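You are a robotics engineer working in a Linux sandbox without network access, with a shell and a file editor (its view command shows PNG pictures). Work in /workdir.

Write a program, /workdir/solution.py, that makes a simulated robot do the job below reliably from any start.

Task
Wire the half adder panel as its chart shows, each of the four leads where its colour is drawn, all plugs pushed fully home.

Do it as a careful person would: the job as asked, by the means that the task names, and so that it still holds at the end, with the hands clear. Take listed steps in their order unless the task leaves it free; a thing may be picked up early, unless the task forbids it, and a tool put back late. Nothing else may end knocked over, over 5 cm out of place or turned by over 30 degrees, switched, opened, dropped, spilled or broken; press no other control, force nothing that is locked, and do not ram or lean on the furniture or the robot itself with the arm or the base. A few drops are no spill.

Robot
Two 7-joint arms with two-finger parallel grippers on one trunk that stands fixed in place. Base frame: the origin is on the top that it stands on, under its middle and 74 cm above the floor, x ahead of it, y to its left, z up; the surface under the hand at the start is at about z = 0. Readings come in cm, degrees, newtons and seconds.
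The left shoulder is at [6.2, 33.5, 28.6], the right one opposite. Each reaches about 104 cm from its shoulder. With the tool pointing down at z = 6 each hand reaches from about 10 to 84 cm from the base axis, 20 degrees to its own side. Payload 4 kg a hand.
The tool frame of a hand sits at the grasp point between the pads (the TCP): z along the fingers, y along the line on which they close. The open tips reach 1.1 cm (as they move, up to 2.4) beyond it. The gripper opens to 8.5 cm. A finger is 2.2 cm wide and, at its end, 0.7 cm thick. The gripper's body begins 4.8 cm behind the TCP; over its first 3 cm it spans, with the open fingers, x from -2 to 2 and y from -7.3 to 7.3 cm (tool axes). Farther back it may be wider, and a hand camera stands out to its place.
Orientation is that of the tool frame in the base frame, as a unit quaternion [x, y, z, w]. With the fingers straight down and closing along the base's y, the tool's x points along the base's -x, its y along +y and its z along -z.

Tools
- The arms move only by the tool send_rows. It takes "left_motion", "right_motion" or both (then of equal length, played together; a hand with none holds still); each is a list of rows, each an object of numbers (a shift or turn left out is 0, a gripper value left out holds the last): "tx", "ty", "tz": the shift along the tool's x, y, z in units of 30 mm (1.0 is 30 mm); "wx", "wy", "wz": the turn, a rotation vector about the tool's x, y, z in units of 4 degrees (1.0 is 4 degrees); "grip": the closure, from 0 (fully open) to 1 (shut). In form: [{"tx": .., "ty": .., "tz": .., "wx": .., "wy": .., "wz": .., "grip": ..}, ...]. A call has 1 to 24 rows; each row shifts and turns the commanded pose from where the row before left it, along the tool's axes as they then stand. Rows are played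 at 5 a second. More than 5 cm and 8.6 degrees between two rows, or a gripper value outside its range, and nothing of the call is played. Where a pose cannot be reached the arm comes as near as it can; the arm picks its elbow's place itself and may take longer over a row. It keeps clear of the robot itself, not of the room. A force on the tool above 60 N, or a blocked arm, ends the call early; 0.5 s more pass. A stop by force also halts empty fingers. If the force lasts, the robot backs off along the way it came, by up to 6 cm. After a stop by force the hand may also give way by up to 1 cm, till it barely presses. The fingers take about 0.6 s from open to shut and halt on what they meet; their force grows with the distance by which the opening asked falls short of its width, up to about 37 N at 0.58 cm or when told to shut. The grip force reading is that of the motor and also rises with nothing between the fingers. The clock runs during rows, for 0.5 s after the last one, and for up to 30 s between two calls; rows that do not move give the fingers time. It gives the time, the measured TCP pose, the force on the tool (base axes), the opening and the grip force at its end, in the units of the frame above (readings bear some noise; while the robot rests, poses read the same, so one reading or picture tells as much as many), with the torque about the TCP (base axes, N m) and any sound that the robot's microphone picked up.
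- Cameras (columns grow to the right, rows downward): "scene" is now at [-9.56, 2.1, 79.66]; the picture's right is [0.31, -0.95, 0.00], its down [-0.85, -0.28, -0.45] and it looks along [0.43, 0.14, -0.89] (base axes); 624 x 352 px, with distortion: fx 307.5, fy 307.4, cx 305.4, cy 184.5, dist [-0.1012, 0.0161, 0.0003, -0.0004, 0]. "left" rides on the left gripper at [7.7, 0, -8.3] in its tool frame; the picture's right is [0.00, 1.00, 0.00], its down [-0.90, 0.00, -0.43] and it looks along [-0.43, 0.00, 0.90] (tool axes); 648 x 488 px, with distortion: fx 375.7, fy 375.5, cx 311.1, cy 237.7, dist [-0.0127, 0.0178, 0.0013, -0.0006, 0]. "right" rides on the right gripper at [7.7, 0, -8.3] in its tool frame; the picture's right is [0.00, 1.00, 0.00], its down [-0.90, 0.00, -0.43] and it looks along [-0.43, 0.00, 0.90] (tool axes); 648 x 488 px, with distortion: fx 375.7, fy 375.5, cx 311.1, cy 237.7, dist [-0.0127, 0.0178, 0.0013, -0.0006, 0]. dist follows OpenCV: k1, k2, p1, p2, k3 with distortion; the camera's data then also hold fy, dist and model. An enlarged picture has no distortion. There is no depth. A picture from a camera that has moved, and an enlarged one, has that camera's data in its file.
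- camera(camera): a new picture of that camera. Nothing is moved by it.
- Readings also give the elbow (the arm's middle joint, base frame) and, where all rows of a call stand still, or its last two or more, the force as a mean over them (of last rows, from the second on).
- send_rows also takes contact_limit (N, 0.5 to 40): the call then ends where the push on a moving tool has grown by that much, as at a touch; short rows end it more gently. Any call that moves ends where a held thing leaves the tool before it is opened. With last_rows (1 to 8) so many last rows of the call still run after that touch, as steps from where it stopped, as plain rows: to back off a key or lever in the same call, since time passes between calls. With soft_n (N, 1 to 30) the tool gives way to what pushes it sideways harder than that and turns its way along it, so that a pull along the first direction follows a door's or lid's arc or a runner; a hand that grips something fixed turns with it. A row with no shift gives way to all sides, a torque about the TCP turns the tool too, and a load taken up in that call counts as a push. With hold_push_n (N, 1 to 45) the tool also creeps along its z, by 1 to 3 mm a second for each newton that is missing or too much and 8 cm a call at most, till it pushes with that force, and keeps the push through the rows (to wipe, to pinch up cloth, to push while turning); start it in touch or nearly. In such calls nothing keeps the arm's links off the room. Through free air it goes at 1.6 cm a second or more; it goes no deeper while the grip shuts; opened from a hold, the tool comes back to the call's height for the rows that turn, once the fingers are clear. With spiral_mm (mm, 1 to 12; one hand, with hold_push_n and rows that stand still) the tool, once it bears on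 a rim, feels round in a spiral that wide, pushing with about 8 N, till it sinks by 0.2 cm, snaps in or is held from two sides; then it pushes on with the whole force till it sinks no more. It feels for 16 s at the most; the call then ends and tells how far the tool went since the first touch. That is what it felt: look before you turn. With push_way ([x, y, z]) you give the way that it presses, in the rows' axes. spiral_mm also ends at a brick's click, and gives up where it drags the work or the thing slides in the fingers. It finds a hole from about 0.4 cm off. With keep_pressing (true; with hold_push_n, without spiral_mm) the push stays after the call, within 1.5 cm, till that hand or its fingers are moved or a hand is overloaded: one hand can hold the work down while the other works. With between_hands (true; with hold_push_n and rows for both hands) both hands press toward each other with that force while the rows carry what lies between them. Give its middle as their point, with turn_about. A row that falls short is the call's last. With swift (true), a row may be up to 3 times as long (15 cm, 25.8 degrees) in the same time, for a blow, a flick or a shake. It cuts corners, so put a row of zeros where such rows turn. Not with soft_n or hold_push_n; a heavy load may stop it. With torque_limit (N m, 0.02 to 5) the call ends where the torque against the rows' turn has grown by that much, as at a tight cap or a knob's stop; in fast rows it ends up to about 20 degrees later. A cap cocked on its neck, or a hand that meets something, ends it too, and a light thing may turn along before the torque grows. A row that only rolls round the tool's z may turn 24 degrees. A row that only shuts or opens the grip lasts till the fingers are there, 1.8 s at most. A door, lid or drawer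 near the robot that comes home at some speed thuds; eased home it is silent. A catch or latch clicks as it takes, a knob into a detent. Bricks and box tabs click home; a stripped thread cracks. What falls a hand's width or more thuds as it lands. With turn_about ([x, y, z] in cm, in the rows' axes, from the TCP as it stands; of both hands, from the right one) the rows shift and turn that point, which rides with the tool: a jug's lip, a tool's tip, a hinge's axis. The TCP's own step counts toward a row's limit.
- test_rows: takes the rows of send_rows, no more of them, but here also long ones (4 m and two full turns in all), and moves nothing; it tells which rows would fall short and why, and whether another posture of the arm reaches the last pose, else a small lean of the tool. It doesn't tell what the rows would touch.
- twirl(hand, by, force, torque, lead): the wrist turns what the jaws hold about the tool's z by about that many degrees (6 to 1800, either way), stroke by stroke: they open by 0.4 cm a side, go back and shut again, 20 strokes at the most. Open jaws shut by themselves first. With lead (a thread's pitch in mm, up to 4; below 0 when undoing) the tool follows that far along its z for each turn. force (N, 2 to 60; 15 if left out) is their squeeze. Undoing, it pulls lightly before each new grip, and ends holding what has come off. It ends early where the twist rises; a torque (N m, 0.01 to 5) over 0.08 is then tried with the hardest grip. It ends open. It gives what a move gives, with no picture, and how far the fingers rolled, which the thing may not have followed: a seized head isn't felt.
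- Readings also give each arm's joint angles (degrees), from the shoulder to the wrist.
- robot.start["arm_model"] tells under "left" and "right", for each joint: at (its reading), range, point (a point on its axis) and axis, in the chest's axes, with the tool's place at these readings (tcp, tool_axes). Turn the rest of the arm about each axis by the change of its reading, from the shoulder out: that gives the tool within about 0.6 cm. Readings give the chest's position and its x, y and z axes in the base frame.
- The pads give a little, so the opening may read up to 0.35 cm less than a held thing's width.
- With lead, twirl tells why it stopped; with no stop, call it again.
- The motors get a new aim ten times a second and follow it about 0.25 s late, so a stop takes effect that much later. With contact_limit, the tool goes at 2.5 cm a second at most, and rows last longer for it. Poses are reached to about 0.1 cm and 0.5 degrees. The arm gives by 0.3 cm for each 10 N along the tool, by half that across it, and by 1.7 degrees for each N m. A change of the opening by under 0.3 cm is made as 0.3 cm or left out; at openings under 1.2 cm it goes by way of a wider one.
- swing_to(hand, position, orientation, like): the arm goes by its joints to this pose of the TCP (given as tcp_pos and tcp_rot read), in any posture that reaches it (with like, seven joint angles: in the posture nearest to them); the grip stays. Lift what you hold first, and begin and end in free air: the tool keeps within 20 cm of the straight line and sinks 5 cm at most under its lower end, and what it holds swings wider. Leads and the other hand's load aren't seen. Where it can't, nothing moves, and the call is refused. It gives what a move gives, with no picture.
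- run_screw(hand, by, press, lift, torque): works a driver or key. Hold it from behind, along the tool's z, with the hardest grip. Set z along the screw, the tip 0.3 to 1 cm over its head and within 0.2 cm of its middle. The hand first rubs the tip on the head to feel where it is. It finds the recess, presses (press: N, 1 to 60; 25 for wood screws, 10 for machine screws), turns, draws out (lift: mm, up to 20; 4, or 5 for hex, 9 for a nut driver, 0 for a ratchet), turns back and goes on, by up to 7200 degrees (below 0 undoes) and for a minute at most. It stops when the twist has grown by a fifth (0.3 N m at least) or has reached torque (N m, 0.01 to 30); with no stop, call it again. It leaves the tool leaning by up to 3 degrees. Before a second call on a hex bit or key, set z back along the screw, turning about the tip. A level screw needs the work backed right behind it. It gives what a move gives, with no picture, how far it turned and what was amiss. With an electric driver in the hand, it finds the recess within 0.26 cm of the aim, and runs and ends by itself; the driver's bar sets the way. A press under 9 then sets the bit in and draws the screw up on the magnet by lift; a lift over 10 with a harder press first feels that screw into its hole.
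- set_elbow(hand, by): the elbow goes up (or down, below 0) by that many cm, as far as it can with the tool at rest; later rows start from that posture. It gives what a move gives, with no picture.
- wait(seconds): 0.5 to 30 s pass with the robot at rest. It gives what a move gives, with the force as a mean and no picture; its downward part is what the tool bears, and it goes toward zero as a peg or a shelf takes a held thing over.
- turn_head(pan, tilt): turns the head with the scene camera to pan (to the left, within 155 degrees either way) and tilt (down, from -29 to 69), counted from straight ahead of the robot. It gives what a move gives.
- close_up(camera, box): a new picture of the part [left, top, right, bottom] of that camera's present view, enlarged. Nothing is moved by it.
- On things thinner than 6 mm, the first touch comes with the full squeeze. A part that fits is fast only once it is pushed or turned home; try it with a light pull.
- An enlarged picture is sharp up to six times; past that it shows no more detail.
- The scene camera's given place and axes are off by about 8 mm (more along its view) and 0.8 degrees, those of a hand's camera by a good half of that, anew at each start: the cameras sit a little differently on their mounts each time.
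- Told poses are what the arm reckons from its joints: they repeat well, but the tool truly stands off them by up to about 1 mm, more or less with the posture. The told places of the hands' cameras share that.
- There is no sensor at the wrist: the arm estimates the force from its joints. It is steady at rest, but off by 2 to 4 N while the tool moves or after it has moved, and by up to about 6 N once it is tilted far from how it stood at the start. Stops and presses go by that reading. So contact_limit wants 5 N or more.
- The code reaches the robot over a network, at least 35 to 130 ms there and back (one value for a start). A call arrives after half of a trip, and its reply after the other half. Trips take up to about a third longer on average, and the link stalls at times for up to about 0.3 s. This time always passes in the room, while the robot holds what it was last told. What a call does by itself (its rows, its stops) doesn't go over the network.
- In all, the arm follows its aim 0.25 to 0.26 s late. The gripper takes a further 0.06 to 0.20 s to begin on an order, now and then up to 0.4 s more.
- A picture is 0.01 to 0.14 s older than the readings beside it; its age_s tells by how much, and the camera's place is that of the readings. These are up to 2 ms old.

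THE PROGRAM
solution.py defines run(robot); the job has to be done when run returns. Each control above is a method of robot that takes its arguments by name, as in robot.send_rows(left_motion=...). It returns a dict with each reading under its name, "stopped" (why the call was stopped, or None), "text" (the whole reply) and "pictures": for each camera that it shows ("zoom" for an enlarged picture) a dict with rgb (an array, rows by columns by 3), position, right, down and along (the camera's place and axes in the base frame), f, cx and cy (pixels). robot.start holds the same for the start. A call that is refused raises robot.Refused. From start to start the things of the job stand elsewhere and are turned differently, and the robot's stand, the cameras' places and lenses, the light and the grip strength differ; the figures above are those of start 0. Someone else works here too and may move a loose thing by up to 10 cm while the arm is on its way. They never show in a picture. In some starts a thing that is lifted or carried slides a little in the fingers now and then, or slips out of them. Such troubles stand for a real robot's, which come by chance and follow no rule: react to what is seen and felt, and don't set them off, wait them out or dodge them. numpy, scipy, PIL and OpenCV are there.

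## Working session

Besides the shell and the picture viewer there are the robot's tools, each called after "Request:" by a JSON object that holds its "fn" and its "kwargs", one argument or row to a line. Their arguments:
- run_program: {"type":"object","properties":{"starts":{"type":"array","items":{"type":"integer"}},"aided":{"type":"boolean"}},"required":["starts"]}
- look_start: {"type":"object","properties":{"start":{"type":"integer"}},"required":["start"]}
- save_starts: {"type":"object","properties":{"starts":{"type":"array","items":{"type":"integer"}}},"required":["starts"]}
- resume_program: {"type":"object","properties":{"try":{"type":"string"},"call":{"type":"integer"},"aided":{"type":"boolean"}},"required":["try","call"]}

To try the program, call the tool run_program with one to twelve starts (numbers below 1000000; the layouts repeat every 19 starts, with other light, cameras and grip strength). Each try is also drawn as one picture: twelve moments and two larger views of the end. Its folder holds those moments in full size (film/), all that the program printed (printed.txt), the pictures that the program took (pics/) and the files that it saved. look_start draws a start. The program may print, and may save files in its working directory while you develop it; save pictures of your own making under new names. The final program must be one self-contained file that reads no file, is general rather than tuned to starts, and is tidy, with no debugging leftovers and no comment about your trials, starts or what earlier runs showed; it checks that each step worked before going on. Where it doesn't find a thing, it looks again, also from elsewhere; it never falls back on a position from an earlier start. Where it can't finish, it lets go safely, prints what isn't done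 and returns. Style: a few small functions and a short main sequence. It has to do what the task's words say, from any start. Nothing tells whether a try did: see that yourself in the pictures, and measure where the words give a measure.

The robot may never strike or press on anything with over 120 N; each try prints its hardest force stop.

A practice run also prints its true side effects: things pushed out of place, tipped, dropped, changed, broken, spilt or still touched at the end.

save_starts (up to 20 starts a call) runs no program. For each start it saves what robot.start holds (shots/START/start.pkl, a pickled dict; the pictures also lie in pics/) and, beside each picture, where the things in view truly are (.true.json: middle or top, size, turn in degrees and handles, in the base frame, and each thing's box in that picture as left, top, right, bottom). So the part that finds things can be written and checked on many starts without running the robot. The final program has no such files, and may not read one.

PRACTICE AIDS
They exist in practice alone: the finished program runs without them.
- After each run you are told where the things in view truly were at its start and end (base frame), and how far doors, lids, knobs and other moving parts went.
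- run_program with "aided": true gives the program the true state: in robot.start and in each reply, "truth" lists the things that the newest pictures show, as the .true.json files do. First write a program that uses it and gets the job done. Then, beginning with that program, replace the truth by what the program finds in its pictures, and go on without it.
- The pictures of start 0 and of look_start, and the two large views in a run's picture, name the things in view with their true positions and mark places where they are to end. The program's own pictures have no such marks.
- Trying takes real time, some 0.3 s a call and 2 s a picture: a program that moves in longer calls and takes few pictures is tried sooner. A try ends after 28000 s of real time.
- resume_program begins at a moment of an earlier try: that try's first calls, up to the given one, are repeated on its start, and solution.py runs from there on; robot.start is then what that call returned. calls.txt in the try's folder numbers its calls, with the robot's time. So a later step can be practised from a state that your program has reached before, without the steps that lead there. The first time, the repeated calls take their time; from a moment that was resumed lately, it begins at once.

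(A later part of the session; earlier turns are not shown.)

```bash
cd /workdir; cat src/2_arms.py
```

```text
# ---------------------------------------------------------------- the room and the arms

class Room:
    """What is known of the bench, and so what the arms must keep clear of."""

    def __init__(self):
        self.panel, self.chart = None, None
        self.loose = {colour: [] for colour in HUES}
        self.seated, self.views, self.setbacks = {}, [], 0

    def whim(self, count):
        """Random extra costs that grow with the setbacks in a row, so that a new try goes another way."""
        return 50 * self.setbacks * RANDOM.random(count)

    def socket(self, index):
        return place(self.panel, SOCKETS[index])

    def anchor(self, colour):
        """Where a lead's cord leaves its first plug, once that is plugged in."""
        return next((self.socket(index) + 4 * UP for index, seated in self.seated.items() if seated == colour), None)

    def is_loose(self, plug):
        """Whether what looks like a plug is neither plugged in nor part of the chart or the kit."""
        middle = place(plug, MIDDLE)
        in_socket = any(np.linalg.norm((middle - self.socket(index))[:2]) < 0.9 for index in self.seated)
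        return not in_socket and middle[2] < 8 and self.distance(middle, []) > -0.5

    def note(self, views, colour, plugs):
        """Replaces the loose plugs of one colour that these views should show by those that they do show."""
        unseen = [plug for plug in self.loose[colour] if not all(view.shows(place(plug, MIDDLE)) for view in views)]
        self.loose[colour] = [plug for plug in plugs if self.is_loose(plug)] + unseen

    def is_bare(self, points):
        """Whether the latest views show no lead at any of these points."""
        return np.min([view.sample(view.tint(), points) for view in self.views], 0).max() < 0.5

    def boxes(self):
        """Frame, low corner and high corner of the table, walls, panel, neighbouring kit and chart."""
        table = pose(self.panel[:3, 3] - PANEL_TOP * UP)
        chart = pose([12, 0, 0]) if self.chart is None else self.chart
        half_width = 40 if self.chart is None else 22.5
        return [(table, *corners) for corners in FIXTURES] + [
            (table @ chart @ pose(rotation=turn(EY, -CHART_SLOPE)), (0, -half_width, -15), (31, half_width, 1))]

    def rods(self, but=None):
        """Ends and radius of the mast's parts and of every known plug."""
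        plugs = [plug for plugs in self.loose.values() for plug in plugs if plug is not but]
        plugs += [pose(self.socket(index), PIN_DOWN) for index in self.seated]
        return MAST + [(*place(plug, [[0, 0, -0.2], [0, 0, -3.1]]), 0.62) for plug in plugs]

    def distance(self, points, rods):
        gaps = [segment_distance(points, np.array(a), np.array(b)) - radius for a, b, radius in rods]
        for frame, low, high in self.boxes():
            local = place(np.linalg.inv(frame), points)
            out = np.maximum(low - local, local - high)
            gaps.append(np.linalg.norm(np.maximum(out, 0), axis=-1) + np.minimum(out.max(-1), 0))
        return reduce(np.minimum, gaps)


class Kinematics:
    """An arm's joints. Postures are rows of seven joint angles."""

    def __init__(self, start, side):
        model = start["arm_model"][side]
        self.at, self.axes = np.array(model["at"]), unit(np.array(model["axis"]))
        self.limits = np.array(model["range"], float).T
        self.points = np.array(model["point"] + [model["tcp"]]) + start["chest position"]
        self.tool = Rotation.from_quat(start[f"{side}_tcp_rot"]).as_matrix()
        self.signs = np.array([-1, 1, 1, 1, 1, 1, 1] if side == "left" else [1, 1, -1, 1, -1, 1, -1])
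        self.shoulder = np.append(self.points[0, :2], self.points[1, 2])
        self.lengths = np.linalg.norm(np.diff(self.points[1::2], axis=0), axis=1)

    def forward(self, q):
        """Points on the joints' axes and the TCP, the tool's rotation, and the joints' axes."""
        rotation = np.broadcast_to(np.eye(3), q.shape[:-1] + (3, 3))
        points, axes = [np.broadcast_to(self.points[0], q.shape[:-1] + (3,))], []
        for j, axis in enumerate(self.axes):
            axes.append(rotation @ axis)
            rotation = rotation @ turn(axis, q[..., j] - self.at[j])
            points.append(points[-1] + rotation @ (self.points[j + 1] - self.points[j]))
        return np.stack(points, -2), rotation @ self.tool, np.stack(axes, -2)

    def slack(self, q):
        return np.minimum(q - self.limits[0], self.limits[1] - q).min(-1)

    def postures(self, target):
        """Postures that roughly reach a pose, for a range of places of the elbow."""
        upper, fore, hand = self.lengths
        to_wrist = place(target, [0, 0, -hand]) - self.shoulder
        span, way = np.linalg.norm(to_wrist), unit(to_wrist)
        along = (upper ** 2 - fore ** 2 + span ** 2) / (2 * span)
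        if abs(along) > upper - 1:
            return np.zeros((0, 7))
        aside = turn(way, np.arange(-70, 71, 10)) @ unit(UP - way * way[2])
        elbow = along * way + np.sqrt(upper ** 2 - along ** 2) * aside
        u, f = unit(elbow), unit(to_wrist - elbow)
        hinge = np.cross(u, f)
        first = Rotation.from_matrix(axes_of(u, hinge)).as_euler("ZYZ", degrees=True)
        last = Rotation.from_matrix(axes_of(f, hinge).swapaxes(1, 2) @ target[:3, :3]).as_euler("ZYZ", degrees=True)
        bend = np.degrees(np.arccos((u * f).sum(-1)))[:, None]
        q = np.vstack([np.hstack([a, bend, b + [0, 0, 180]])
                       for a in (first, first * [1, -1, 1] + [180, 0, 180])
                       for b in (last, last * [1, -1, 1] + [180, 0, 180])])
        q = (q * self.signs + 180) % 360 - 180
        return q[self.slack(q) > 4]

    def refine(self, q, position, rotation=None):
        """Brings postures to a position, and to a rotation if given, by the least joint motion."""
        for _ in range(3):
            points, tool, axes = self.forward(q)
            effect, error = np.cross(axes, points[:, 7:] - points[:, :7]), position - points[:, 7]
            if rotation is not None:
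                effect = np.concatenate([effect, 20 * axes], -1)
                error = np.hstack([error, 20 * Rotation.from_matrix(rotation @ tool.swapaxes(1, 2)).as_rotvec()])
            damped = effect.swapaxes(1, 2) @ effect + np.eye(error.shape[1])
            q = q + np.degrees(effect @ np.linalg.solve(damped, error[..., None]))[..., 0]
        return q


class Arm(Kinematics):
    """One arm with its camera: plans clear of the room, moves and looks."""

    def __init__(self, robot, side, readings, room):
        super().__init__(robot.start, side)
        self.robot, self.side, self.readings, self.room = robot, side, readings, room
        self.other, self.parked, self.hold, self.heard = None, False, None, ""
        self.lens = View(robot.start["pictures"][side], hand=self.tcp)
        self.mount, self.white = np.eye(4), np.ones(3)

    def reading(self, name):
        return np.array(self.readings[f"{self.side}_{name}"], float)

    @property
    def q(self):
        return self.reading("joint angles")

    @property
    def tcp(self):
        return pose(self.reading("tcp_pos"), Rotation.from_quat(self.reading("tcp_rot")).as_matrix())

    @property
    def has_plug(self):
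        return 1.05 < self.reading("gripper_width") < 1.45

    # Planning

    def clearance(self, q, rods):
        """For each posture, the least gap of the fingertips and that of all the rest."""
        points, tool, axes = self.forward(q)
        links = [points[:, j] + share * (points[:, j + 2] - points[:, j]) + offset * axes[:, j]
                 for j, share, offset, _ in ARM_BALLS]
        balls = np.concatenate([points[:, 7:] + HAND_BALLS[:, :3] @ tool.swapaxes(1, 2), np.stack(links, 1)], 1)
        columns = [(arm.shoulder * [1, 1, 0], arm.shoulder, 5.2) for arm in (self, self.other)]
        gaps = self.room.distance(balls, rods + columns) - np.append(HAND_BALLS[:, 3], [r for *_, r in ARM_BALLS])
        tips = np.append(HAND_BALLS[:, 3] < 1, np.zeros(len(ARM_BALLS), bool))
        return gaps[:, tips].min(1), gaps[:, ~tips].min(1)

    def rods(self):
        points = self.forward(self.q)[0]
        return [(points[a], points[a + 2], radius) for a, radius in ((1, 7), (3, 6.5), (5, 10))]

    def stances(self, paths, but=None):
        """For some paths of poses: postures from which rows can follow one, their costs, and which it is."""
        found = [(np.zeros((0, 7)), np.zeros(0), np.zeros(0, int))]
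        rods = self.room.rods(but) + (self.other.rods() if self.other.parked else [])
        for index, poses in enumerate(paths):
            trail = [self.postures(poses[0])]
            if not len(trail[0]):
                continue
            for target in poses:
                trail.append(self.refine(trail[-1], target[:3, 3], target[:3, :3]))
            trail = np.array(trail[1:])
            tips, rest = np.reshape(self.clearance(np.vstack(trail), rods), (2, len(poses), -1)).min(1)
            slack, drift = self.slack(trail).min(0), np.abs(trail - trail[0]).max((0, 2))
            awkward = 200 * self.forward(trail[-1])[2][:, 3, 2] ** 2 + 0.3 * np.abs(trail[-1, :, 2])
            cost = 60 * np.maximum(0, 1.5 - rest) + 4 * np.maximum(0, 15 - slack) + awkward
            good = (tips > 0) & (rest > 0) & (slack > 5) & (drift < 40)
            found.append((trail[0, good], cost[good], np.full(good.sum(), index)))
        return [np.concatenate(part) for part in zip(*found)]

    def leeway(self, q, anchor):
        """For each posture on a journey, the least of the arm's gaps and of the slack of a cord that is tied."""
        tcps = self.forward(q)[0][:, 7]
        gaps = np.minimum(self.clearance(q, self.room.rods() + self.other.rods())[1], tcps[:, 2] - TRAVEL_FLOOR)
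        return gaps if anchor is None else np.minimum(gaps, CORD_REACH - np.linalg.norm(tcps - anchor, axis=1))

    def can_swing(self, start, goal, anchor):
        q = np.linspace(start, goal, 12)
        gaps, heights = self.leeway(q, anchor), self.forward(q)[0][:, 7, 2]
        return gaps.min() > min(0, gaps[0] - 0.2) and heights.min() > heights[[0, -1]].min() - 4

    def scatter(self, goals, spread, anchor):
        """Clear postures on the way to some goals, drawn at random, with the TCP near the straight line."""
        ends = RANDOM.choice(goals, 500)
        share, bend = RANDOM.random((500, 1)), spread * RANDOM.random((500, 1))
        line = (1 - share) * self.tcp[:3, 3] + share * self.forward(ends)[0][:, 7]
        q = (1 - share) * self.q + share * ends + bend * RANDOM.normal(0, 25, (500, 7))
        q = self.refine(q, line + bend * RANDOM.normal([0, 0, 6], 6, (500, 3)))
        return q[(self.slack(q) > 3) & (self.leeway(q, anchor) > 0.3)]

    def route(self, goals, costs, anchor):
        """The cheapest chain of clear swings to any of the goals: its postures and which goal it is."""
        ranking = np.argsort(costs + effort(self.q, goals))
        for spread in (0.5, 1, 1.3, 1.6, 2, 2) if len(goals) else ():
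            chosen = ranking[:int(30 * spread ** 3) + 2]
            nodes = np.vstack([goals[chosen], self.scatter(goals[chosen], spread, anchor), self.q])
            links = (effort(nodes[:, None], nodes) + 25) * (np.abs(nodes[:, None] - nodes) < LONGEST_SWING).all(-1)
            for _ in range(100):
                totals, before = dijkstra(csr_matrix(links), indices=len(nodes) - 1, return_predecessors=True)
                chain = [np.argmin(totals[:len(chosen)] + costs[chosen])]
                while before[chain[0]] >= 0:
                    chain.insert(0, before[chain[0]])
                if len(chain) == 1:
                    break
                blocked = [(a, b) for a, b in zip(chain, chain[1:]) if not self.can_swing(nodes[a], nodes[b], anchor)]
                if not blocked:
                    return nodes[chain[1:]], chosen[chain[-1]]
                links[tuple(zip(*blocked))] = 0
        raise Setback(f"the {self.side} arm has no clear way")

    # Moving

    def call(self, control, **arguments):
        try:
            reply = getattr(self.robot, control)(**arguments)
        except self.robot.Refused as refusal:
            raise Setback(f"{control} was refused: {refusal}") from None
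        self.readings.update(reply)
        self.heard += str(reply.get("heard") or "")
        return reply

    def travel(self, goals, costs, indices, anchor=None):
        """Swings to the cheapest of the stances to which there is a clear route; gives its path's index."""
        waypoints, best = self.route(goals, costs + self.room.whim(len(goals)), anchor)
        self.parked = False
        for q in waypoints:
            points, tool, _ = self.forward(q)
            stop = self.call("swing_to", hand=self.side, position=points[7].tolist(), like=q.tolist(),
                             orientation=Rotation.from_matrix(tool).as_quat().tolist())["stopped"]
            if stop:
                raise Setback(f"the {self.side} arm was stopped: {stop}")
        return indices[best]

    def visit(self, paths, anchor=None):
        """Goes to the first pose of whichever path suits best, with the other arm out of the way; gives the path."""
        self.other.park()
        return paths[self.travel(*self.stances(paths), anchor)]

    def park(self):
        if not self.parked:
            spot = [46, min(1.2 * self.shoulder[1], self.room.panel[1, 3] + 16), 70]
            goals, costs, indices = self.stances([[pose(spot, turn(EY, 125) @ turn(UP, roll))] for roll in range(0, 360, 30)])
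            self.travel(goals, 10 * costs, indices)
            self.parked = True

    def move(self, target, step=3.0, **limits):
        """Goes straight to a pose by rows; tells why it was stopped, if it was."""
        change = np.linalg.inv(self.tcp) @ target
        spin = Rotation.from_matrix(change[:3, :3]).as_rotvec(degrees=True)
        count = 1 + int(max(np.linalg.norm(change[:3, 3]) / step, np.linalg.norm(spin) / 7))
        shifts = Rotation.from_rotvec(np.outer(-np.arange(count) / count, spin), degrees=True).apply(change[:3, 3])
        rows = [dict(zip(("tx", "ty", "tz", "wx", "wy", "wz"), (np.append(shift / 3, spin / 4) / count).tolist()))
                for shift in shifts]
        for first in range(0, count, 24):
            stop = self.call("send_rows", **{f"{self.side}_motion": rows[first:first + 24]}, **limits)["stopped"]
            if stop:
                return stop
        return None

    def shift(self, by, step=3.0, **limits):
        return self.move(shifted(self.tcp, by), step, **limits)

    def grip(self, closure):
        self.call("send_rows", **{f"{self.side}_motion": [{"grip": closure}]})

    def look(self, at, zoom):
        """A picture from the hand, enlarged round a point."""
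        self.lens.remount(self.mount)
        if zoom == 1:
            picture = self.call("camera", camera=self.side)["pictures"][self.side]
        else:
            size = np.array(self.lens.rgb.shape[1::-1])
            middle = self.lens.pixels(place(self.lens.hand @ np.linalg.inv(self.tcp), at))
            corner = np.clip(middle - size / zoom / 2, 0, size - size / zoom)
            box = np.append(corner, corner + size / zoom).astype(int).tolist()
            picture = self.call("close_up", camera=self.side, box=box)["pictures"]["zoom"]
        return View(picture, self.white, self.tcp, self.mount)


def effort(start, goal):
    """How far the joints have to go, the heavy ones counting more."""
    return np.linalg.norm((goal - start) * [1, 1.5, 1, 1, 0.7, 0.7, 0.6], axis=-1)
```

```bash
cd /workdir; cat src/3_task.py; cat dev/hooks.py; cat dev/lib.py dev/sum.sh
```

```text
# ---------------------------------------------------------------- getting to know the bench

def viewpoint(point, distance, yaw, lean=0.0):
    """The tool's pose from which the camera sees a point clear of the fingers, leaning from straight above."""
    rotation = turn(UP, yaw) @ turn(EY, 191.5 + lean)
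    return pose(point - rotation @ (CAMERA_AT + distance * turn(EY, -11.5) @ UP), rotation)


def scene_pictures(robot):
    yield robot.camera(camera="scene")["pictures"]["scene"]
    for pan, tilt in ((10, 55), (35, 60), (-10, 60), (20, 45)):
        robot.turn_head(pan=pan, tilt=tilt)
        yield robot.camera(camera="scene")["pictures"]["scene"]


def locate_panel(robot, arms):
    for picture in scene_pictures(robot):
        panel = find_panel(View(picture))
        if panel is not None:
            return panel
        for arm in arms:
            arm.shift(5 * UP - 2 * EX)
    raise Setback("the panel was not found")


def learn_wiring(robot, room):
    """Notes where the chart stands and gives the colour that it draws at each socket."""
    for picture in scene_pictures(robot):
        panel = find_panel(View(picture))
        chart = panel is not None and read_chart(View(picture, white_of(View(picture), panel)), panel)
        if chart:
            room.chart = shifted(chart[0], -panel[:3, 3] * [1, 1, 0])
            return chart[1]
    raise Setback("the chart could not be read")


def calibrate(arm):
    """Finds how the hand's camera really sits, and the panel's exact place; tells whether that worked."""
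    room, views = arm.room, []
    for lean in (15, -15, 15, 0, -15, 15, 0):
        targets = [viewpoint(room.panel[:3, 3], 25, yaw, lean) for yaw in range(0, 360, 15)]
        with suppress(Setback):
            arm.visit([[target] for target in targets if all(target[:3, 1] @ v.hand[:3, 1] < 0.6 for v in views[-2:])])
            views.append(arm.look(room.panel[:3, 3], 1.3))
            found = len(views) >= 3 and fit_mount(views, room.panel)
            if found:
                arm.mount, room.panel = found
                arm.white = white_of(views[-1], room.panel)
                return True
    return False


def look_down(arms, spot, zoom):
    """Two views of a spot from above, taken by the handier arm."""
    above = np.clip(spot, [17, -99, 0], arms[0].room.panel[:3, 3] + [8, 19, 0])
    paths = [[viewpoint(above + end * (2 * EX + EY), 42, yaw, lean) for end in ends] for ends in ((-2.5, 2.5), (2.5, -2.5))
             for yaw in (-105, -90, -75, 75, 90, 105) for lean in (-10, 0, 10)]
    arm = min(arms, key=lambda arm: arm.stances(paths)[1].min(initial=1e3) + SWITCH_COST * arm.parked)
    second = arm.visit(paths)[1]
    views = [arm.look(spot, zoom)]
    arm.move(second)
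    return views + [arm.look(spot, zoom)]


def examine(arms, spot):
    """Looks closely round a spot and notes the exact poses of the loose plugs there; gives the views."""
    views = look_down(arms, spot, 3.5)
    for colour in HUES:
        fits = [fit_plug(views, colour, rough) for rough in find_plugs(views, colour)[:4]]
        arms[0].room.note(views, colour, [settled(plug, views[0].eye) for plug, shares in fits if shares.min() > 0.45])
    return views


def search(arms, colour):
    """The loose plugs of one colour, looked for first where that lead was last seen."""
    room = arms[0].room
    middle = room.panel[:3, 3] * [1, 1, 0]
    last = np.mean([plug[1, 3] - middle[1] for plug in room.loose[colour]] or LOOKOUTS[:1])
    for x, y in product((-6, 3), sorted(LOOKOUTS, key=lambda y: abs(y - np.clip(1.3 * last, -19, 16)))):
        room.views = look_down(arms, middle + [x, y, 0], 1)
        for name in HUES:
            room.note(room.views, name, find_plugs(room.views, name))
        rough, looked_at = list(room.loose[colour]), []
        for spot in [place(plug, MIDDLE) for plug in rough[:3]]:
            if all(np.linalg.norm(spot - other) > 4.5 for other in looked_at):
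                examine(arms, spot)
                looked_at.append(spot)
        plugs = [plug for plug in room.loose[colour] if not any(plug is other for other in rough)]
        if plugs:
            return plugs
    raise Setback(f"no loose {colour} plug was found")


# ---------------------------------------------------------------- taking a plug and laying it down

def grasp(tilt, flipped=False, roll=0.0, depth=0.5):
    """The tool's pose in the plug's frame, leaning from square to the plug toward its cord.

    The fingertips reach past the plug's axis by depth.
    """
    rotation = turn(EY, tilt - 90) @ turn(UP, 180 * flipped)
    tip = FINGER_TIP @ rotation.T
    return pose(rotation=turn(UP, roll)) @ pose([-depth - tip[:, 0].min(), 0, -1.37 - tip[:, 2].mean()], rotation)


def way_down(low):
    return [shifted(low, share * max(HOVER - low[2, 3], 8) * UP) for share in (1, 0.6, 0.25, 0)]


def pick_paths(plug, holds):
    """Two ways to the plug for each hold; they begin a little aside, where the camera gets a second view."""
    paths = [way_down(plug @ hold) for hold in holds]
    return [[path[0] @ pose([-3.5, side, -3.0])] + path for path in paths for side in (-4, 4)]


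def socket_paths(socket, hold):
    """Ways into a socket from every side, each ending with the open hand drawn back."""
    homes = [pose(socket, turn(UP, side) @ PIN_DOWN) @ hold for side in range(0, 360, 15)]
    return [way_down(home) + [home @ pose([0, 0, -4])] for home in homes]


def rolls(plug):
    """From which sides a plug may be taken: from above if it lies, from all round if it stands."""
    return range(0, 360, 30) if abs(plug[2, 2]) > 0.6 else [0]


def plan_pick(arms, plugs, socket):
    """The best arm, plug, holds and stances from which the plug can go straight on into the socket, or None."""
    plans = []
    for arm in sorted(arms, key=lambda arm: arm.parked):
        for tilt, penalty in ((45, 0), (50, 10), (40, 25)):
            ends, end_costs, _ = arm.stances(socket_paths(socket, grasp(tilt)))
            for plug in plugs if len(ends) else []:
                holds = [grasp(tilt, roll=roll) for roll in rolls(plug)]
                goals, costs, indices = arm.stances(pick_paths(plug, holds), plug)
                costs = 3 * (costs + (end_costs + effort(goals[:, None], ends)).min(1))
                total = (costs + effort(arm.q, goals)).min(initial=np.inf) / 3 + penalty + SWITCH_COST * arm.parked
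                plans.append((total, arm, plug, holds, (goals, costs, indices)))
        if min([plan[0] for plan in plans], default=np.inf) < 2 * SWITCH_COST:
            break
    return best_of(plans)


def plan_rescue(arms, plugs):
    """Like plan_pick, but with any hold that will lift one of the plugs."""
    plans = []
    for arm, plug in product(arms, plugs):
        holds = [grasp(tilt, flipped, roll, 0.3) for tilt in (30, 15, 0, -15, -30, -45) for flipped in (False, True)
                 for roll in {*rolls(plug), -15, 15}]
        goals, costs, indices = arm.stances(pick_paths(plug, holds), plug)
        costs = costs + 200 * np.abs([hold[0, 1] for hold in holds])[indices // 2]
        total = (costs + effort(arm.q, goals) / 3).min(initial=np.inf) + SWITCH_COST * arm.parked
        plans.append((total, arm, plug, holds, (goals, 3 * costs, indices)))
    return best_of(plans)


def best_of(plans):
    plans = [plan for plan in plans if plan[0] < np.inf]
    return min(plans, key=lambda plan: plan[0] + 2 * plan[1].room.whim(1))[1:] if plans else None


def close_in(arm, colour, plug, hold):
    """Comes down to just over a plug, looking at it on the way; gives its pose as seen last."""
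    views = [arm.look(place(plug, MIDDLE), 2.5)]
    for stage, limits in ((0, {}), (2, {"contact_limit": 12})):
        if arm.move(way_down(plug @ hold)[stage], **limits):
            raise Setback("something is in the way above the plug")
        views.append(arm.look(place(plug, MIDDLE), 2.2))
        seen, shares = fit_plug(views, colour, plug, (0.2, 0.5, 0.5, 8, 4))
        if shares[1:].min() < 0.4 or np.linalg.norm(seen[:3, 2] - plug[:3, 2]) > 0.25:
            raise Setback(f"the {colour} plug is not where it was seen")
        plug = seen if abs(seen[2, 2]) > 0.6 else settled(seen, views[-1].eye)
    return plug


def pick(colour, arm, plug, holds, stances):
    """Takes a plug and lifts it; the arm then knows its hold, which is the tool's pose in the plug's frame."""
    arm.other.park()
    hold = holds[arm.travel(*stances) // 2]
    known, plug = plug, close_in(arm, colour, plug, hold)
    if arm.move(plug @ hold, 0.3, contact_limit=8):
        arm.shift(0.1 * UP)
    for _ in range(2):
        held = np.linalg.inv(arm.tcp) @ plug
        if np.linalg.norm(np.linalg.inv(held)[:3, 3] - hold[:3, 3]) > 0.55:
            raise Setback("the fingers did not get round the plug")
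        arm.grip(1.0)
        if arm.has_plug:
            break
        arm.grip(JAWS_OPEN)
        arm.shift(0.3 * UP)
    else:
        raise Setback("the fingers did not close on the plug alone")
    arm.hold = np.linalg.inv(pose(held[:3, 3] * [1, 0, 1], axes_of(unit(held[:3, 2] * [1, 0, 1]), held[1, 1] * EY)))
    if arm.move(way_down(arm.tcp)[0], contact_limit=20) or not arm.has_plug:
        raise Setback("the plug did not come up with the hand")
    arm.room.loose[colour] = [other for other in arm.room.loose[colour] if other is not known]


def resting_places(arms, arm, anchor, fussy):
    """Ways to lay the held plug on the table, the nearest first; if fussy, only on bare spots that are handy."""
    room = arm.room
    takers = [each for each in arms if len(each.stances(socket_paths(room.panel[:3, 3], grasp(45)))[0])]
    spots = room.panel[:3, 3] * [1, 1, 0] + np.mgrid[-22:5:3, -28:25:3, 0.6:1].T.reshape(-1, 3)
    spots = sorted(spots, key=lambda spot: np.linalg.norm(spot[:2] - arm.tcp[:2, 3]) + 0.1 * room.whim(1))
    headings = [180, 150, 210, 115, 245] if fussy else range(0, 360, 45)
    for spot, pin in product(spots, turn(UP, headings) @ EX):
        plug = lying_pose(spot, pin)
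        patch = place(plug, np.mgrid[-0.3:0, -2:2.1:0.25, -4:1.6:0.25].T.reshape(-1, 3))
        near = anchor is None or np.linalg.norm(spot - anchor) < CORD_REACH - 3
        if near and room.distance(patch + UP, room.rods()).min() > 1.2 and (room.is_bare(patch) or not fussy):
            path = way_down(plug @ arm.hold)
            costs = (each.stances(pick_paths(plug, [grasp(45)]))[1].min(initial=np.inf) for each in takers)
            if len(arm.stances([path])[0]) and (not fussy or any(cost < 60 for cost in costs)):
                yield path


def lay_down(arms, arm, colour):
    """Lays the held plug where it is easy to take, else on any free spot, else on what is under it."""
    anchor = arm.room.anchor(colour)
    low = shifted(arm.tcp, -arm.tcp[2, 3] * UP)
    for fussy in (True, False):
        with suppress(Setback):
            low = arm.visit(list(islice(resting_places(arms, arm, anchor, fussy), 8)), anchor)[-1]
            break
    if arm.has_plug:
        arm.move(shifted(low, 0.1 * UP), contact_limit=8)
    withdraw(arm)


def withdraw(arm):
    """Lets go and draws the hand back and up."""
    arm.hold = None
    arm.grip(JAWS_EASED)
    if arm.tcp[2, 3] < HOVER - 2:
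        arm.move(arm.tcp @ pose([0, 0, -4]), contact_limit=12)
        arm.shift((HOVER + 1 - arm.tcp[2, 3]) * UP)
    arm.grip(JAWS_OPEN)


# ---------------------------------------------------------------- plugging in

def check_hold(arm, colour):
    """Looks how the plug sits between the fingers now; gives the view."""
    if not arm.has_plug:
        raise Setback("the plug has slipped from the fingers")
    plug = arm.tcp @ np.linalg.inv(arm.hold)
    view = arm.look(place(plug, [0, 0, -0.7]), 2.2)
    plug, shares = fit_plug([view], colour, plug, (0.03, 0.1, 0.5, 2, 2))
    if shares.min() > 0.25:
        arm.hold = np.linalg.inv(plug) @ arm.tcp
    return view


def sight_socket(views, guess):
    """The point nearest to the lines of sight to a socket, drawn gently toward the guess."""
    weights, pulls = 0.02 * np.eye(3), 0.02 * guess
    for view in views:
        middle = socket_middle(view, guess)
        if middle is not None:
            ray = unit(middle - view.eye)
            across = np.eye(3) - np.outer(ray, ray)
            weights, pulls = weights + across, pulls + across @ middle
    return np.linalg.solve(weights, pulls)


def enter(arm, colour, seat):
    """Brings the pin's tip into a socket; gives the plug's pose when home, as seen from close by."""
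    def tip_at(height):
        return shifted(seat, (PIN + height) * UP) @ arm.hold

    views = [arm.look(seat[:3, 3], 3)]
    check_hold(arm, colour)
    arm.move(tip_at(1.0), contact_limit=12)
    seat = pose(sight_socket(views + [check_hold(arm, colour)], seat[:3, 3]), seat[:3, :3])
    for _ in range(4):
        arm.move(tip_at(0.3))
        arm.move(tip_at(0.2))
        arm.move(tip_at(-0.55), 0.07, contact_limit=11)
        eye = check_hold(arm, colour).eye
        plug = arm.tcp @ np.linalg.inv(arm.hold)
        tip = place(plug, [0, 0, PIN])
        if tip[2] < seat[2, 3] - 0.22:
            return seat
        # The tip bears on the panel, so its line of sight tells where it really is.
        touch = eye + (tip - eye) * (seat[2, 3] - eye[2]) / (tip[2] - eye[2])
        arm.hold = np.linalg.inv(shifted(plug, touch - tip)) @ arm.tcp
        arm.shift(0.6 * UP)
    raise Setback("the pin did not find the socket")


def bear(arm, force, zero):
    """Presses straight down, or eases off, till the plug bears that force."""
    for _ in range(8):
        missing = force - (arm.reading("contact_force")[2] - zero)
        if abs(missing) < 2.5:
            break
        arm.shift(-missing / STIFFNESS * UP, 0.15)


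def push_home(arm, colour, seat, zero):
    """Pushes a plug that stands in its socket till it snaps in or is seen to sit on the panel."""
    arm.heard = ""
    for force in (24, 29, 34):
        bear(arm, force, zero)
        bear(arm, 0, zero)
        if "snap" in arm.heard:
            return
        arm.grip(JAWS_EASED)
        plug, shares = fit_plug([arm.look(place(seat, MIDDLE), 2.2)], colour, seat, (0.02, 0.1, 0.5, 2, 1))
        if shares.min() > 0.4 and plug[2, 3] - seat[2, 3] < 0.06:
            return
        arm.hold = grasp(45)
        arm.move(plug @ arm.hold, contact_limit=12)
        arm.grip(1.0)
        if not arm.has_plug:
            break
    raise Setback("the plug does not go home")


def plug_in(arms, colour, index):
    """Finds a loose plug of this colour, lays it handier if need be, and pushes it home in that socket."""
    room = arms[0].room
    for _ in range(3):
        plugs = search(arms, colour)
        plan = plan_pick(arms, plugs, room.socket(index))
        if plan:
            break
        plan = plan_rescue(arms, plugs)
        if not plan:
            raise Setback(f"no hand can get at a {colour} plug")
        pick(colour, *plan)
        lay_down(arms, plan[0], colour)
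    else:
        raise Setback(f"no {colour} plug lies so that it can be plugged in")
    arm = plan[0]
    pick(colour, *plan)
    home = arm.visit(socket_paths(room.socket(index), arm.hold), room.anchor(colour))[3]
    zero = arm.reading("contact_force")[2]
    push_home(arm, colour, enter(arm, colour, home @ np.linalg.inv(arm.hold)), zero)
    room.seated[index] = colour
    withdraw(arm)


def recover(arms, colour):
    """After a setback: lays down what a hand still holds and takes the hands up."""
    for arm in arms:
        if arm.hold is not None and arm.has_plug:
            if arm.tcp[2, 3] < HOVER - 2:
                arm.move(way_down(arm.tcp)[0], contact_limit=30)
            lay_down(arms, arm, colour)
        elif not arm.parked:
            withdraw(arm)


def wire(arms, colour, index):
    """Plugs one socket, and starts over in another way after a setback."""
    room = arms[0].room
    for room.setbacks in range(TRIES):
        try:
            plug_in(arms, colour, index)
            break
        except Setback as setback:
            print(f"{SOCKET_NAMES[index]}: {setback}")
            recover(arms, colour)
    room.setbacks = 0


def inspect(arms):
    """Looks the panel over and forgets every plug that is no longer home."""
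    room = arms[0].room
    views = look_down(arms, room.panel[:3, 3], 3)
    for index, colour in list(room.seated.items()):
        plug, shares = fit_plug(views, colour, pose(room.socket(index), PIN_DOWN), (0.1, 0.1, 0.5, 1, 1))
        if shares.max() < 0.3 or plug[2, 3] - room.panel[2, 3] > 0.4:
            del room.seated[index]


# ---------------------------------------------------------------- the job

def get_ready(robot, arms):
    """Finds the panel and reads the chart; gives the wiring and the arms that can work at the panel."""
    room = arms[0].room
    room.panel = locate_panel(robot, arms)
    for arm in arms:
        arm.grip(JAWS_OPEN)
        arm.park()
    wiring = learn_wiring(robot, room)
    workers = [arm for arm in arms if calibrate(arm)]
    if not workers:
        raise Setback("neither hand's camera could make out the sockets")
    return wiring, workers


def run(robot):
    readings, room = dict(robot.start), Room()
    arms = [Arm(robot, side, readings, room) for side in ("left", "right")]
    arms[0].other, arms[1].other = arms[1], arms[0]
    try:
        wiring, workers = get_ready(robot, arms)
        for _ in range(ROUNDS):
            for index in [index for index in ORDER if index not in room.seated]:
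                wire(workers, wiring[index], index)
            inspect(workers)
            if len(room.seated) == len(SOCKETS):
                break
        for arm in arms:
            arm.park()
    except Setback as setback:
        print(f"Stopped: {setback}")
    missing = [name for index, name in enumerate(SOCKET_NAMES) if index not in room.seated]
    print(f"Not plugged: {', '.join(missing)}" if missing else "All eight plugs are home.")


# ================================================================ development hooks
import pickle, time, os
np.set_printoptions(precision=2, suppress=True, linewidth=200)
DEV = dict(n=0, truth=None, clock=0, t0=time.time())
def log(*a): print('[%5.0f|%4.0f]' % (DEV['clock'], time.time() - DEV['t0']), *a, flush=True)
def desc(p):
    a = p[:3, 2]; return f"c={place(p,[0,0,-1.1])} yaw={(np.degrees(np.arctan2(a[1],a[0]))+90+180)%360-180:.1f} tilt={np.degrees(np.arccos(np.clip(-a[2],-1,1))):.1f}"
def truth_near(colour, p=None):
    T = [t for t in (DEV['truth'] or []) if t['name'] == colour + ' banana plug']
    if p is not None: T = sorted(T, key=lambda t: np.linalg.norm(t['centre'] - place(p, [0, 0, -1.1])))[:1]
    return ' TRUE ' + '; '.join(f"{t['centre']} {t['yaw']} {t['tilt']}" for t in T) if T else ''
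_call = Arm.call
def call(self, control, **k):
    r = _call(self, control, **k)
    DEV['clock'] = self.readings.get('clock', 0)
    if r.get('truth') is not None: DEV['truth'] = r['truth']
    if r.get('stopped'): log('  STOP', self.side, control, r['stopped'][:150])
    if control == 'swing_to':
        d = np.abs(self.q - k['like']).max()
        if d > 8: log('  swing off', np.array(k['like']), self.q)
    for line in r.get('text', '').split('\n'):
        if 'out of reach' in line or 'sound' in line or 'heard' in line: log('  TEXT', line[:200], r.get('heard'))
    return r
Arm.call = call
_look = Arm.look
def look(self, at, zoom):
    DEV['room'] = self.room; v = _look(self, at, zoom); DEV['n'] += 1; v.name = 'v%03d' % DEV['n']
    pic = dict(v.picture); pic.pop('rgb')
    cv2.imwrite(v.name + '.png', v.picture['rgb'][..., ::-1], [cv2.IMWRITE_PNG_COMPRESSION, 1])
    pickle.dump(dict(pic=pic, white=self.white, hand=self.tcp, mount=self.mount, truth=DEV['truth'], panel=self.room.panel,
                     chart=self.room.chart, seated=dict(self.room.seated), side=self.side), open(v.name + '.pkl', 'wb'))
    return v
Arm.look = look
_travel = Arm.travel
def travel(self, goals, costs, indices, anchor=None):
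    i = _travel(self, goals, costs, indices, anchor); log(' travel', self.side, 'n', len(goals), 'i', i, 'q', self.q.round(), 'tcp', self.tcp[:3, 3].round(1)); return i
Arm.travel = travel
_grip = Arm.grip
def grip(self, c):
    _grip(self, c); w = self.reading('gripper_width')
    if c > 0.9: log(' grip', w, self.reading('gripper_force'), 'F', self.reading('contact_force'), 'tcp', self.tcp[:3, 3])
    return w
Arm.grip = grip
DEPTH = [0]
_fit_plug = fit_plug
def fit_plug(views, colour, guess, *a, **k):
    p, s = _fit_plug(views, colour, guess, *a, **k)
    if not DEPTH[0] and (a or colour == DEV.get('colour')):
        d = np.linalg.inv(guess) @ p
        log(' fit', [v.name for v in views], np.array(s), desc(p), 'd', d[:3, 3], Rotation.from_matrix(d[:3, :3]).as_rotvec(degrees=True)[:2].round(1), truth_near(colour, p))
    return p, s
_find_plugs = find_plugs
def find_plugs(views, colour):
    DEPTH[0] += 1
    try: f = _find_plugs(views, colour)
    finally: DEPTH[0] -= 1
    g = [p for p in f if DEV['room'].is_loose(p)]
    if g and views[0].focal[0] < 400 and colour == DEV.get('colour'): log(' find', views[0].name, colour, [desc(p) for p in g], truth_near(colour))
    return f
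find_plugs = find_plugs
def traced(name, show=lambda r: '', before=None):
    f = globals()[name]
    def g(*a, **k):
        if before: log(name, before(*a, **k))
        r = f(*a, **k)
        if show: log(' ' + name + ' ->', show(r))
        return r
    globals()[name] = g
traced('locate_panel', lambda r: r[:3, 3])
traced('learn_wiring', lambda r: r)
traced('fit_mount', lambda r: r and (r[0][:3, 3], Rotation.from_matrix(r[0][:3, :3]).as_rotvec(degrees=True), r[1][:3, 3], np.degrees(r[1][1, 0]).round(2)))
traced('white_of', lambda r: r)
traced('plug_in', None, lambda arms, c, i: (DEV.update(colour=c), f'======== {c} {i} cpu {time.process_time():.0f}')[1])
traced('plan_pick', lambda r: r and (r[0].side, desc(r[1])))
traced('plan_rescue', lambda r: r and (r[0].side, desc(r[1])))
traced('lay_down', None, lambda *a: '')
traced('inspect', None, lambda *a: '')
traced('sight_socket', lambda r: r)
_bear = bear
def bear(arm, force, zero):
    _bear(arm, force, zero); log(' bear', force, 'F', arm.reading('contact_force'), 'tcp', arm.tcp[:3, 3]) if force else None
import glob, pickle, json, time, sys
exec(''.join(open(f).read() for f in sorted(glob.glob('/workdir/src/*.py'))))
np.set_printoptions(precision=2, suppress=True, linewidth=180)
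def hand_of(s, h): return pose(s[h + '_tcp_pos'], Rotation.from_quat(s[h + '_tcp_rot']).as_matrix())
def draw(view, plugs, zoom=1, gamma=0.7):
    im = (255 * np.clip(view.picture['rgb'] / 255, 0, 1) ** gamma).astype(np.uint8)
    im = cv2.resize(im, None, fx=zoom, fy=zoom, interpolation=cv2.INTER_CUBIC)
    px = lambda P: ((view.pixels(P) + 0.5) * zoom - 0.5)
    for p in plugs:
        h = cv2.convexHull(px(place(p, BODY)).astype(np.float32))
        cv2.polylines(im, [(h * 16).astype(np.int32)], True, (0, 255, 255), 1, cv2.LINE_AA, 4)
        a, b = (px(place(p, [[0, 0, 0], [0, 0, PIN]])) * 16).astype(int)
        cv2.line(im, tuple(a), tuple(b), (255, 0, 255), 1, cv2.LINE_AA, 4)
    return im
def sheet(ims, cols, name='/workdir/pics/m.png'):
    h, w = max(i.shape[0] for i in ims), max(i.shape[1] for i in ims)
    W = np.zeros((h * -(-len(ims) // cols), w * cols, 3), np.uint8)
    for k, i in enumerate(ims): W[h * (k // cols):h * (k // cols) + i.shape[0], w * (k % cols):w * (k % cols) + i.shape[1]] = i
    cv2.imwrite(name, W[..., ::-1])
def desc(p):
    a = p[:3, 2]; return f"c={place(p,[0,0,-1.1])} yaw={(np.degrees(np.arctan2(a[1],a[0]))+90+180)%360-180:.1f} tilt={np.degrees(np.arccos(-a[2])):.1f}"
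def load(run, n):
    d = glob.glob(f'/workdir/runs/{run}*')[0] + '/v%03d' % n
    m = pickle.load(open(d + '.pkl', 'rb')); pic = dict(m['pic'], rgb=cv2.imread(d + '.png')[..., ::-1].copy())
    v = View(pic, m['white'], m['hand'], m['mount']); v.meta = m; v.name = 'v%03d' % n
    return v
def truths(v, colour): return [t for t in (v.meta['truth'] or []) if t['name'] == colour + ' banana plug']
def truth_pose(t):
    a=np.radians(t['yaw']-90); ph=np.radians(t['tilt']); pin=np.array([np.cos(a)*np.sin(ph),np.sin(a)*np.sin(ph),-np.cos(ph)])
    return lying_pose(np.array(t['centre'])+1.1*pin,pin)
#!/bin/sh
# short digest of a run's log
for d in "$@"; do f=$d/log.txt; [ -f $f ] || f=$d/printed.txt; echo "--- $d"
grep -E "plug_in|^[A-Z]|STOP|TEXT|lay_down|inspect|NOTE" $f | sed -E 's/^\[ *([0-9]+)\| *[0-9]+\] +/\1 /; s/plug_in ======== /\n/; s/ cpu [0-9]+//; s/STOP (left|right) (send_rows|swing_to) stopped( in row [0-9]+)? \((left|right) hand\): /STOP /; s/the force on the tool changed by as much as was asked.*/touch/; s/TEXT heard: ([a-z]+) .*/\1/; s/; the commanded.*//' | cut -c1-90 | tr '\n' '|' | sed -E 's/[0-9]+ \|([a-z]+ [0-9])/\n\1/g'; echo; done
```

```bash
cd /workdir; ls runs/012_start18 runs/012_start18/pics | head -60; cat runs/012_start18/printed.txt | head -40; dev/sum.sh runs/012_start8 runs/012_start0
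```

```text
runs/012_start18:
calls.txt
film
film.png
pics
printed.txt
solution.py

runs/012_start18/pics:
000_left.json
000_left.png
000_right.json
000_right.png
000_scene.json
000_scene.png
001_scene.json
001_scene.png
010_scene.json
010_scene.png
012_scene.json
012_scene.png
014_scene.json
014_scene.png
016_scene.json
016_scene.png
018_scene.json
018_scene.png
[    0|   4]  locate_panel -> [26.83 34.09  3.4 ]
[    8|   8]  travel left n 574 i 1 q [ -24.  -13.    0.   67.  -20.   74. -130.] tcp [46.  39.6 70.1]
[   14|  12]  travel right n 574 i 2 q [-21. -13.   2.  67. -19.  74. 140.] tcp [ 45.9 -39.6  70. ]
[   14|  15]  white_of -> [1.04 1.   0.86]
[   14|  19]  white_of -> [1.04 1.   0.86]
[   14|  22]  white_of -> [1.04 1.   0.86]
[   14|  26]  white_of -> [1.04 1.   0.86]
[   14|  30]  white_of -> [1.04 1.   0.86]
Stopped: the chart could not be read
Not plugged: A upper, A lower, B upper, B lower, XOR upper, XOR lower, AND upper, AND lower
--- runs/012_start8

red 4|123 snap|
red 0|A upper: no hand can get at a red plug|
red 0|A upper: no hand can get at a red plug|
red 0|A upper: no hand can get at a red plug|
red 0|A upper: no hand can get at a red plug|
yellow 1|A lower: swing_to was refused: it found no way there; nothing moved|
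yellow 1|305 snap|
blue 5|420 snap|
blue 2|478 lay_down |591 snap|
yellow 6|681 snap|
green 7|734 lay_down |AND lower: no hand can get at a green plug|
green 7|AND lower: no hand can get at a green plug|
green 7|AND lower: no hand can get at a green plug|
green 7|AND lower: the green plug is not where it was seen|
green 3|B lower: no hand can get at a green plug|
green 3|B lower: no hand can get at a green plug|
green 3|923 lay_down |1010 snap|1024 inspect |
red 0|A upper: no hand can get at a red plug|
red 0|A upper: no hand can get at a red plug|
red 0|1123 STOP the arm was blocked (upper arm on something outside)|A upper: no hand can get at a red plug|
red 0|A upper: no hand can get at a red plug|
green 7|AND lower: the green plug is not where it was seen|
green 7|1229 lay_down |1303 lay_down |1359 lay_down |1375 STOP touch|AND lower: no green plug lies so that it can be plugged in|
green 7|1434 lay_down |1527 STOP touch|1533 STOP touch|1538 STOP touch|1544 STOP touch|AND lower: the pin did not find the socket|1549 lay_down |
green 7|1624 lay_down |1731 STOP touch|1736 STOP touch|1742 STOP touch|1747 STOP touch|AND lower: the pin did not find the socket|1752 lay_down |1776 inspect |
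red 0|A upper: no hand can get at a red plug|
red 0|A upper: no hand can get at a red plug|
red 0|A upper: no hand can get at a red plug|
red 0|A upper: no hand can get at a red plug|
yellow 6|AND upper: the yellow plug is not where it was seen|
yellow 6|1984 pop|1994 STOP touch|1999 STOP touch|2004 STOP touch|2010 STOP touch|AND upper: the pin did not find the socket|2014 lay_down |2032 STOP touch|
yellow 6|2124 snap|
green 7|AND lower: the green plug is not where it was seen|
green 7|2234 lay_down |2329 snap|2341 inspect |Not plugged: A upper|
--- runs/012_start0

red 4|119 snap|
red 0|165 STOP touch|A upper: the fingers did not get round the plug|
red 0|205 STOP touch|A upper: the fingers did not get round the plug|208 TEXT right hand out of reach, approached as far as the arm can: row 2 (row 2: joint 4,|
red 0|244 STOP touch|A upper: the fingers did not get round the plug|
red 0|290 STOP touch|A upper: the fingers did not get round the plug|
yellow 1|369 snap|
blue 5|447 snap|
blue 2|521 snap|
yellow 6|610 snap|
green 7|682 snap|
green 3|768 snap|781 inspect |
red 0|822 lay_down |891 snap|902 inspect |
yellow 1|A lower: the yellow plug is not where it was seen|
yellow 1|981 pop|990 STOP touch|996 STOP touch|1008 snap|1020 inspect |All eight plugs are home.|
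```

```bash
cd /workdir; sed -n 1,70p runs/012_start8/printed.txt | cut -c1-220
```

```text
[    0|   4]  locate_panel -> [22.99 13.62  3.4 ]
[    6|   6]  travel left n 257 i 1 q [  -6.  -15.   -9.   68.    1.   71. -154.] tcp [45.9 29.6 70. ]
[   12|  11]  travel right n 574 i 2 q [-21. -13.   2.  68. -19.  74. 140.] tcp [ 46.  -39.6  70. ]
[   12|  13]  white_of -> [1.09 1.   0.84]
[   12|  13]  learn_wiring -> ['red', 'yellow', 'blue', 'green', 'red', 'blue', 'yellow', 'green']
[   18|  18]  travel left n 544 i 17 q [  76.   29.    0.  104.   13.   72. -157.] tcp [20.4  4.2 16.6]
[   24|  22]  travel left n 320 i 13 q [ 46.   2.  -2. 128.  -4.  52. -61.] tcp [21.3 13.2 19.7]
[   37|  29]  travel left n 260 i 3 q [  6.  19.   1. 121. -24.  60. 146.] tcp [29.8 20.4 16.7]
[   37|  33]  fit_mount -> (array([-0.36,  0.49,  1.54]), array([-0.07, -0.24,  0.16]), array([22.48, 12.92,  3.41]), np.float64(-0.59))
[   37|  33]  white_of -> [1.05 1.   0.87]
[   44|  37]  travel left n 259 i 11 q [-18. -15. -16.  68.  -5.  71. 149.] tcp [46.  28.9 70. ]
[   47|  38]  travel right n 600 i 21 q [ 28.  31. -20. 102. -21.  50. 103.] tcp [29.3  6.1 16.7]
[   50|  41]  travel right n 660 i 0 q [ 57.  31. -20.  87.  15.  62. 113.] tcp [24.2 13.4 19.7]
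[   55|  45]  travel right n 208 i 12 q [ 65.  10.  -1. 135. -23.  10.  31.] tcp [19.9  3.6 16.7]
[   55|  48]  fit_mount -> (array([ 0.05, -0.05,  0.11]), array([-0.14,  0.31,  0.11]), array([22.46, 12.87,  3.38]), np.float64(-0.19))
[   55|  48]  white_of -> [1.03 1.   0.89]
[   55|  48] plug_in ======== red 4 cpu 10
[   62|  53]  travel right n 1014 i 22 q [ 47. -10.  -0. 113.  -8.  68.  46.] tcp [22.  -9.5 32.3]
[   64|  56]  find v007 red ['c=[ 8.85 -3.51  0.6 ] yaw=-105.5 tilt=89.6', 'c=[ 7.69 -7.23  0.56] yaw=-108.9 tilt=91.5']  TRUE [9.0, -3.4, 0.6] -108.0 90; [7.7, -7.2, 0.6] -108.0 90
[   68|  60]  travel right n 976 i 4 q [ 48. -21. -11. 119. -10.  72.  33.] tcp [ 12.  -12.   32.9]
[   69|  63]  fit ['v009', 'v010'] [0.92 0.92] c=[ 8.89 -3.53  0.56] yaw=-107.9 tilt=90.1 d [-0.05 -0.14 -0.25] [ 3.6 -0.1]  TRUE [9.0, -3.4, 0.6] -108.0 90
[   69|  63]  fit ['v009', 'v010'] [0.92 0.93] c=[ 7.63 -7.35  0.46] yaw=-108.0 tilt=90.9 d [-0.1   0.13 -0.17] [-4.4  1.2]  TRUE [7.7, -7.2, 0.6] -108.0 90
[   69|  68]  plan_pick -> ('right', 'c=[ 7.65 -7.34  0.61] yaw=-108.0 tilt=90.0')
[   83|  76]  travel right n 51 i 0 q [ 23.  34.   0. 131. 145. -62. -11.] tcp [ 12.7 -13.2  13. ]
[   85|  78]  fit ['v011', 'v012'] [0.69 0.92] c=[ 7.79 -7.34  0.57] yaw=-107.9 tilt=89.5 d [-0.05  0.05 -0.13] [ 0.  -0.5]  TRUE [7.7, -7.2, 0.6] -108.0 90
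[   89|  81]  fit ['v011', 'v012', 'v013'] [0.69 0.92 0.92] c=[ 7.78 -7.33  0.53] yaw=-107.9 tilt=89.5 d [-0.09  0.01  0.02] [-0.  -0.5]  TRUE [7.7, -7.2, 0.6] -108.0 90
[   92|  84]  grip 1.25 23.3 F [-1.2 -1.5  3.6] tcp [ 9.78 -7.91  2.43]
[  108| 105]  travel right n 472 i 20 q [ 33.  32.  -2. 114. 122. -47. 131.] tcp [28.7  7.  14.6]
[  108| 107]  fit ['v015'] [0.65] c=[27.83  8.59 12.39] yaw=132.7 tilt=0.8 d [ 0.   -0.01  0.13] [ 0.7 -0. ]  TRUE [27.8, 8.6, 12.4] 28.0 0
[  111| 111]  fit ['v016'] [0.81] c=[27.85  8.69  6.84] yaw=114.6 tilt=0.6 d [ 0.    0.02 -0.  ] [ 0.5 -0.1]  TRUE [27.9, 8.7, 6.9] 28.0 1
[  111| 111]  sight_socket -> [27.93  8.7   3.38]
[  116| 117]  fit ['v017'] [0.68] c=[27.96  8.81  5.59] yaw=136.1 tilt=0.7 d [-0.   -0.04 -0.01] [ 0.5 -0.1]  TRUE [28.0, 8.8, 5.6] 28.0 1
[  123| 126]   TEXT heard: snap snap
[  124| 128]  bear 24 F [-1.6 -0.6 23.1] tcp [28.97  7.26  6.74]
[  135| 137] plug_in ======== red 0 cpu 19
[  149| 145]  travel right n 1014 i 26 q [ 19.  -9.   0. 118. 157. -70. -86.] tcp [ 25.  -14.6  30.8]
[  150| 148]  find v018 red ['c=[10.36 -1.38  0.59] yaw=-77.5 tilt=89.9']  TRUE [10.5, -1.3, 0.8] 99.0 78; [28.0, 8.8, 4.8] 28.0 2
[  154| 152]  travel right n 960 i 8 q [ 14. -24.  -9. 126. 154. -76. -92.] tcp [ 15.  -14.8  31.4]
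[  156| 154]  fit ['v020', 'v021'] [0.9  0.93] c=[10.44 -1.34  0.52] yaw=-80.7 tilt=85.3 d [-0.19 -0.12 -0.  ] [ 0.1 -4.7]  TRUE [10.5, -1.3, 0.8] 99.0 78
[  156| 161]  plan_pick -> None
[  156| 165]  plan_rescue -> None
A upper: no hand can get at a red plug
[  165| 169] plug_in ======== red 0 cpu 29
[  167| 172]  travel right n 1014 i 26 q [ 17.  -9.  -2. 118. 157. -71. -85.] tcp [ 24.9 -14.7  30.9]
[  169| 175]  find v022 red ['c=[10.36 -1.42  0.6 ] yaw=-78.0 tilt=90.1']  TRUE [10.5, -1.3, 0.8] 99.0 78; [28.0, 8.8, 4.8] 28.0 2
[  174| 179]  travel right n 962 i 5 q [  28.  -32.   -7.  129.  158.  -72. -119.] tcp [ 12.  -15.2  31.4]
[  176| 181]  fit ['v024', 'v025'] [0.92 0.93] c=[10.46 -1.35  0.59] yaw=-80.6 tilt=83.1 d [-0.16  0.02 -0.15] [-4.  -6.8]  TRUE [10.5, -1.3, 0.8] 99.0 78
[  176| 185]  plan_pick -> None
[  176| 189]  plan_rescue -> None
A upper: no hand can get at a red plug
[  185| 193] plug_in ======== red 0 cpu 40
[  188| 196]  travel right n 1014 i 26 q [ 19.  -9.   0. 118. 157. -70. -86.] tcp [ 25.  -14.7  30.8]
[  190| 199]  find v026 red ['c=[10.49 -1.29  0.6 ] yaw=-77.7 tilt=90.3']  TRUE [10.5, -1.3, 0.8] 99.0 78; [28.0, 8.8, 4.8] 28.0 2
[  195| 203]  travel right n 959 i 5 q [  29.  -32.   -7.  129.  158.  -72. -120.] tcp [ 12.  -15.1  31.4]
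[  197| 206]  fit ['v028', 'v029'] [0.92 0.93] c=[10.47 -1.39  0.79] yaw=-80.6 tilt=82.4 d [ 0.04  0.1  -0.18] [-3.9 -7.7]  TRUE [10.5, -1.3, 0.8] 99.0 78
[  197| 209]  plan_pick -> None
[  197| 212]  plan_rescue -> None
A upper: no hand can get at a red plug
[  205| 216] plug_in ======== red 0 cpu 50
[  208| 218]  travel right n 1014 i 23 q [  23.  -18.    0.  124.  159.  -66. -105.] tcp [ 22.  -15.1  30.8]
[  209| 221]  find v030 red ['c=[10.52 -1.31  0.6 ] yaw=-76.0 tilt=90.0']  TRUE [10.5, -1.3, 0.8] 99.0 78; [28.0, 8.8, 4.8] 28.0 2
[  215| 227]  travel right n 958 i 2 q [  24.  -41.  -16.  130.  156.  -74. -139.] tcp [  9.  -14.7  31.4]
[  216| 229]  fit ['v032', 'v033'] [0.92 0.92] c=[10.45 -1.38  0.74] yaw=-80.4 tilt=83.9 d [ 0.03 -0.18 -0.38] [ 1.8 -6.1]  TRUE [10.5, -1.3, 0.8] 99.0 78
[  216| 232]  plan_pick -> None
[  216| 236]  plan_rescue -> None
A upper: no hand can get at a red plug
[  225| 240] plug_in ======== yellow 1 cpu 61
[  228| 243]  travel right n 1014 i 20 q [  16.  -26.  -10.  128.  158.  -65. -123.] tcp [ 19.  -14.7  30.8]
A lower: swing_to was refused: it found no way there; nothing moved
[  234| 250] plug_in ======== yellow 1 cpu 64
```

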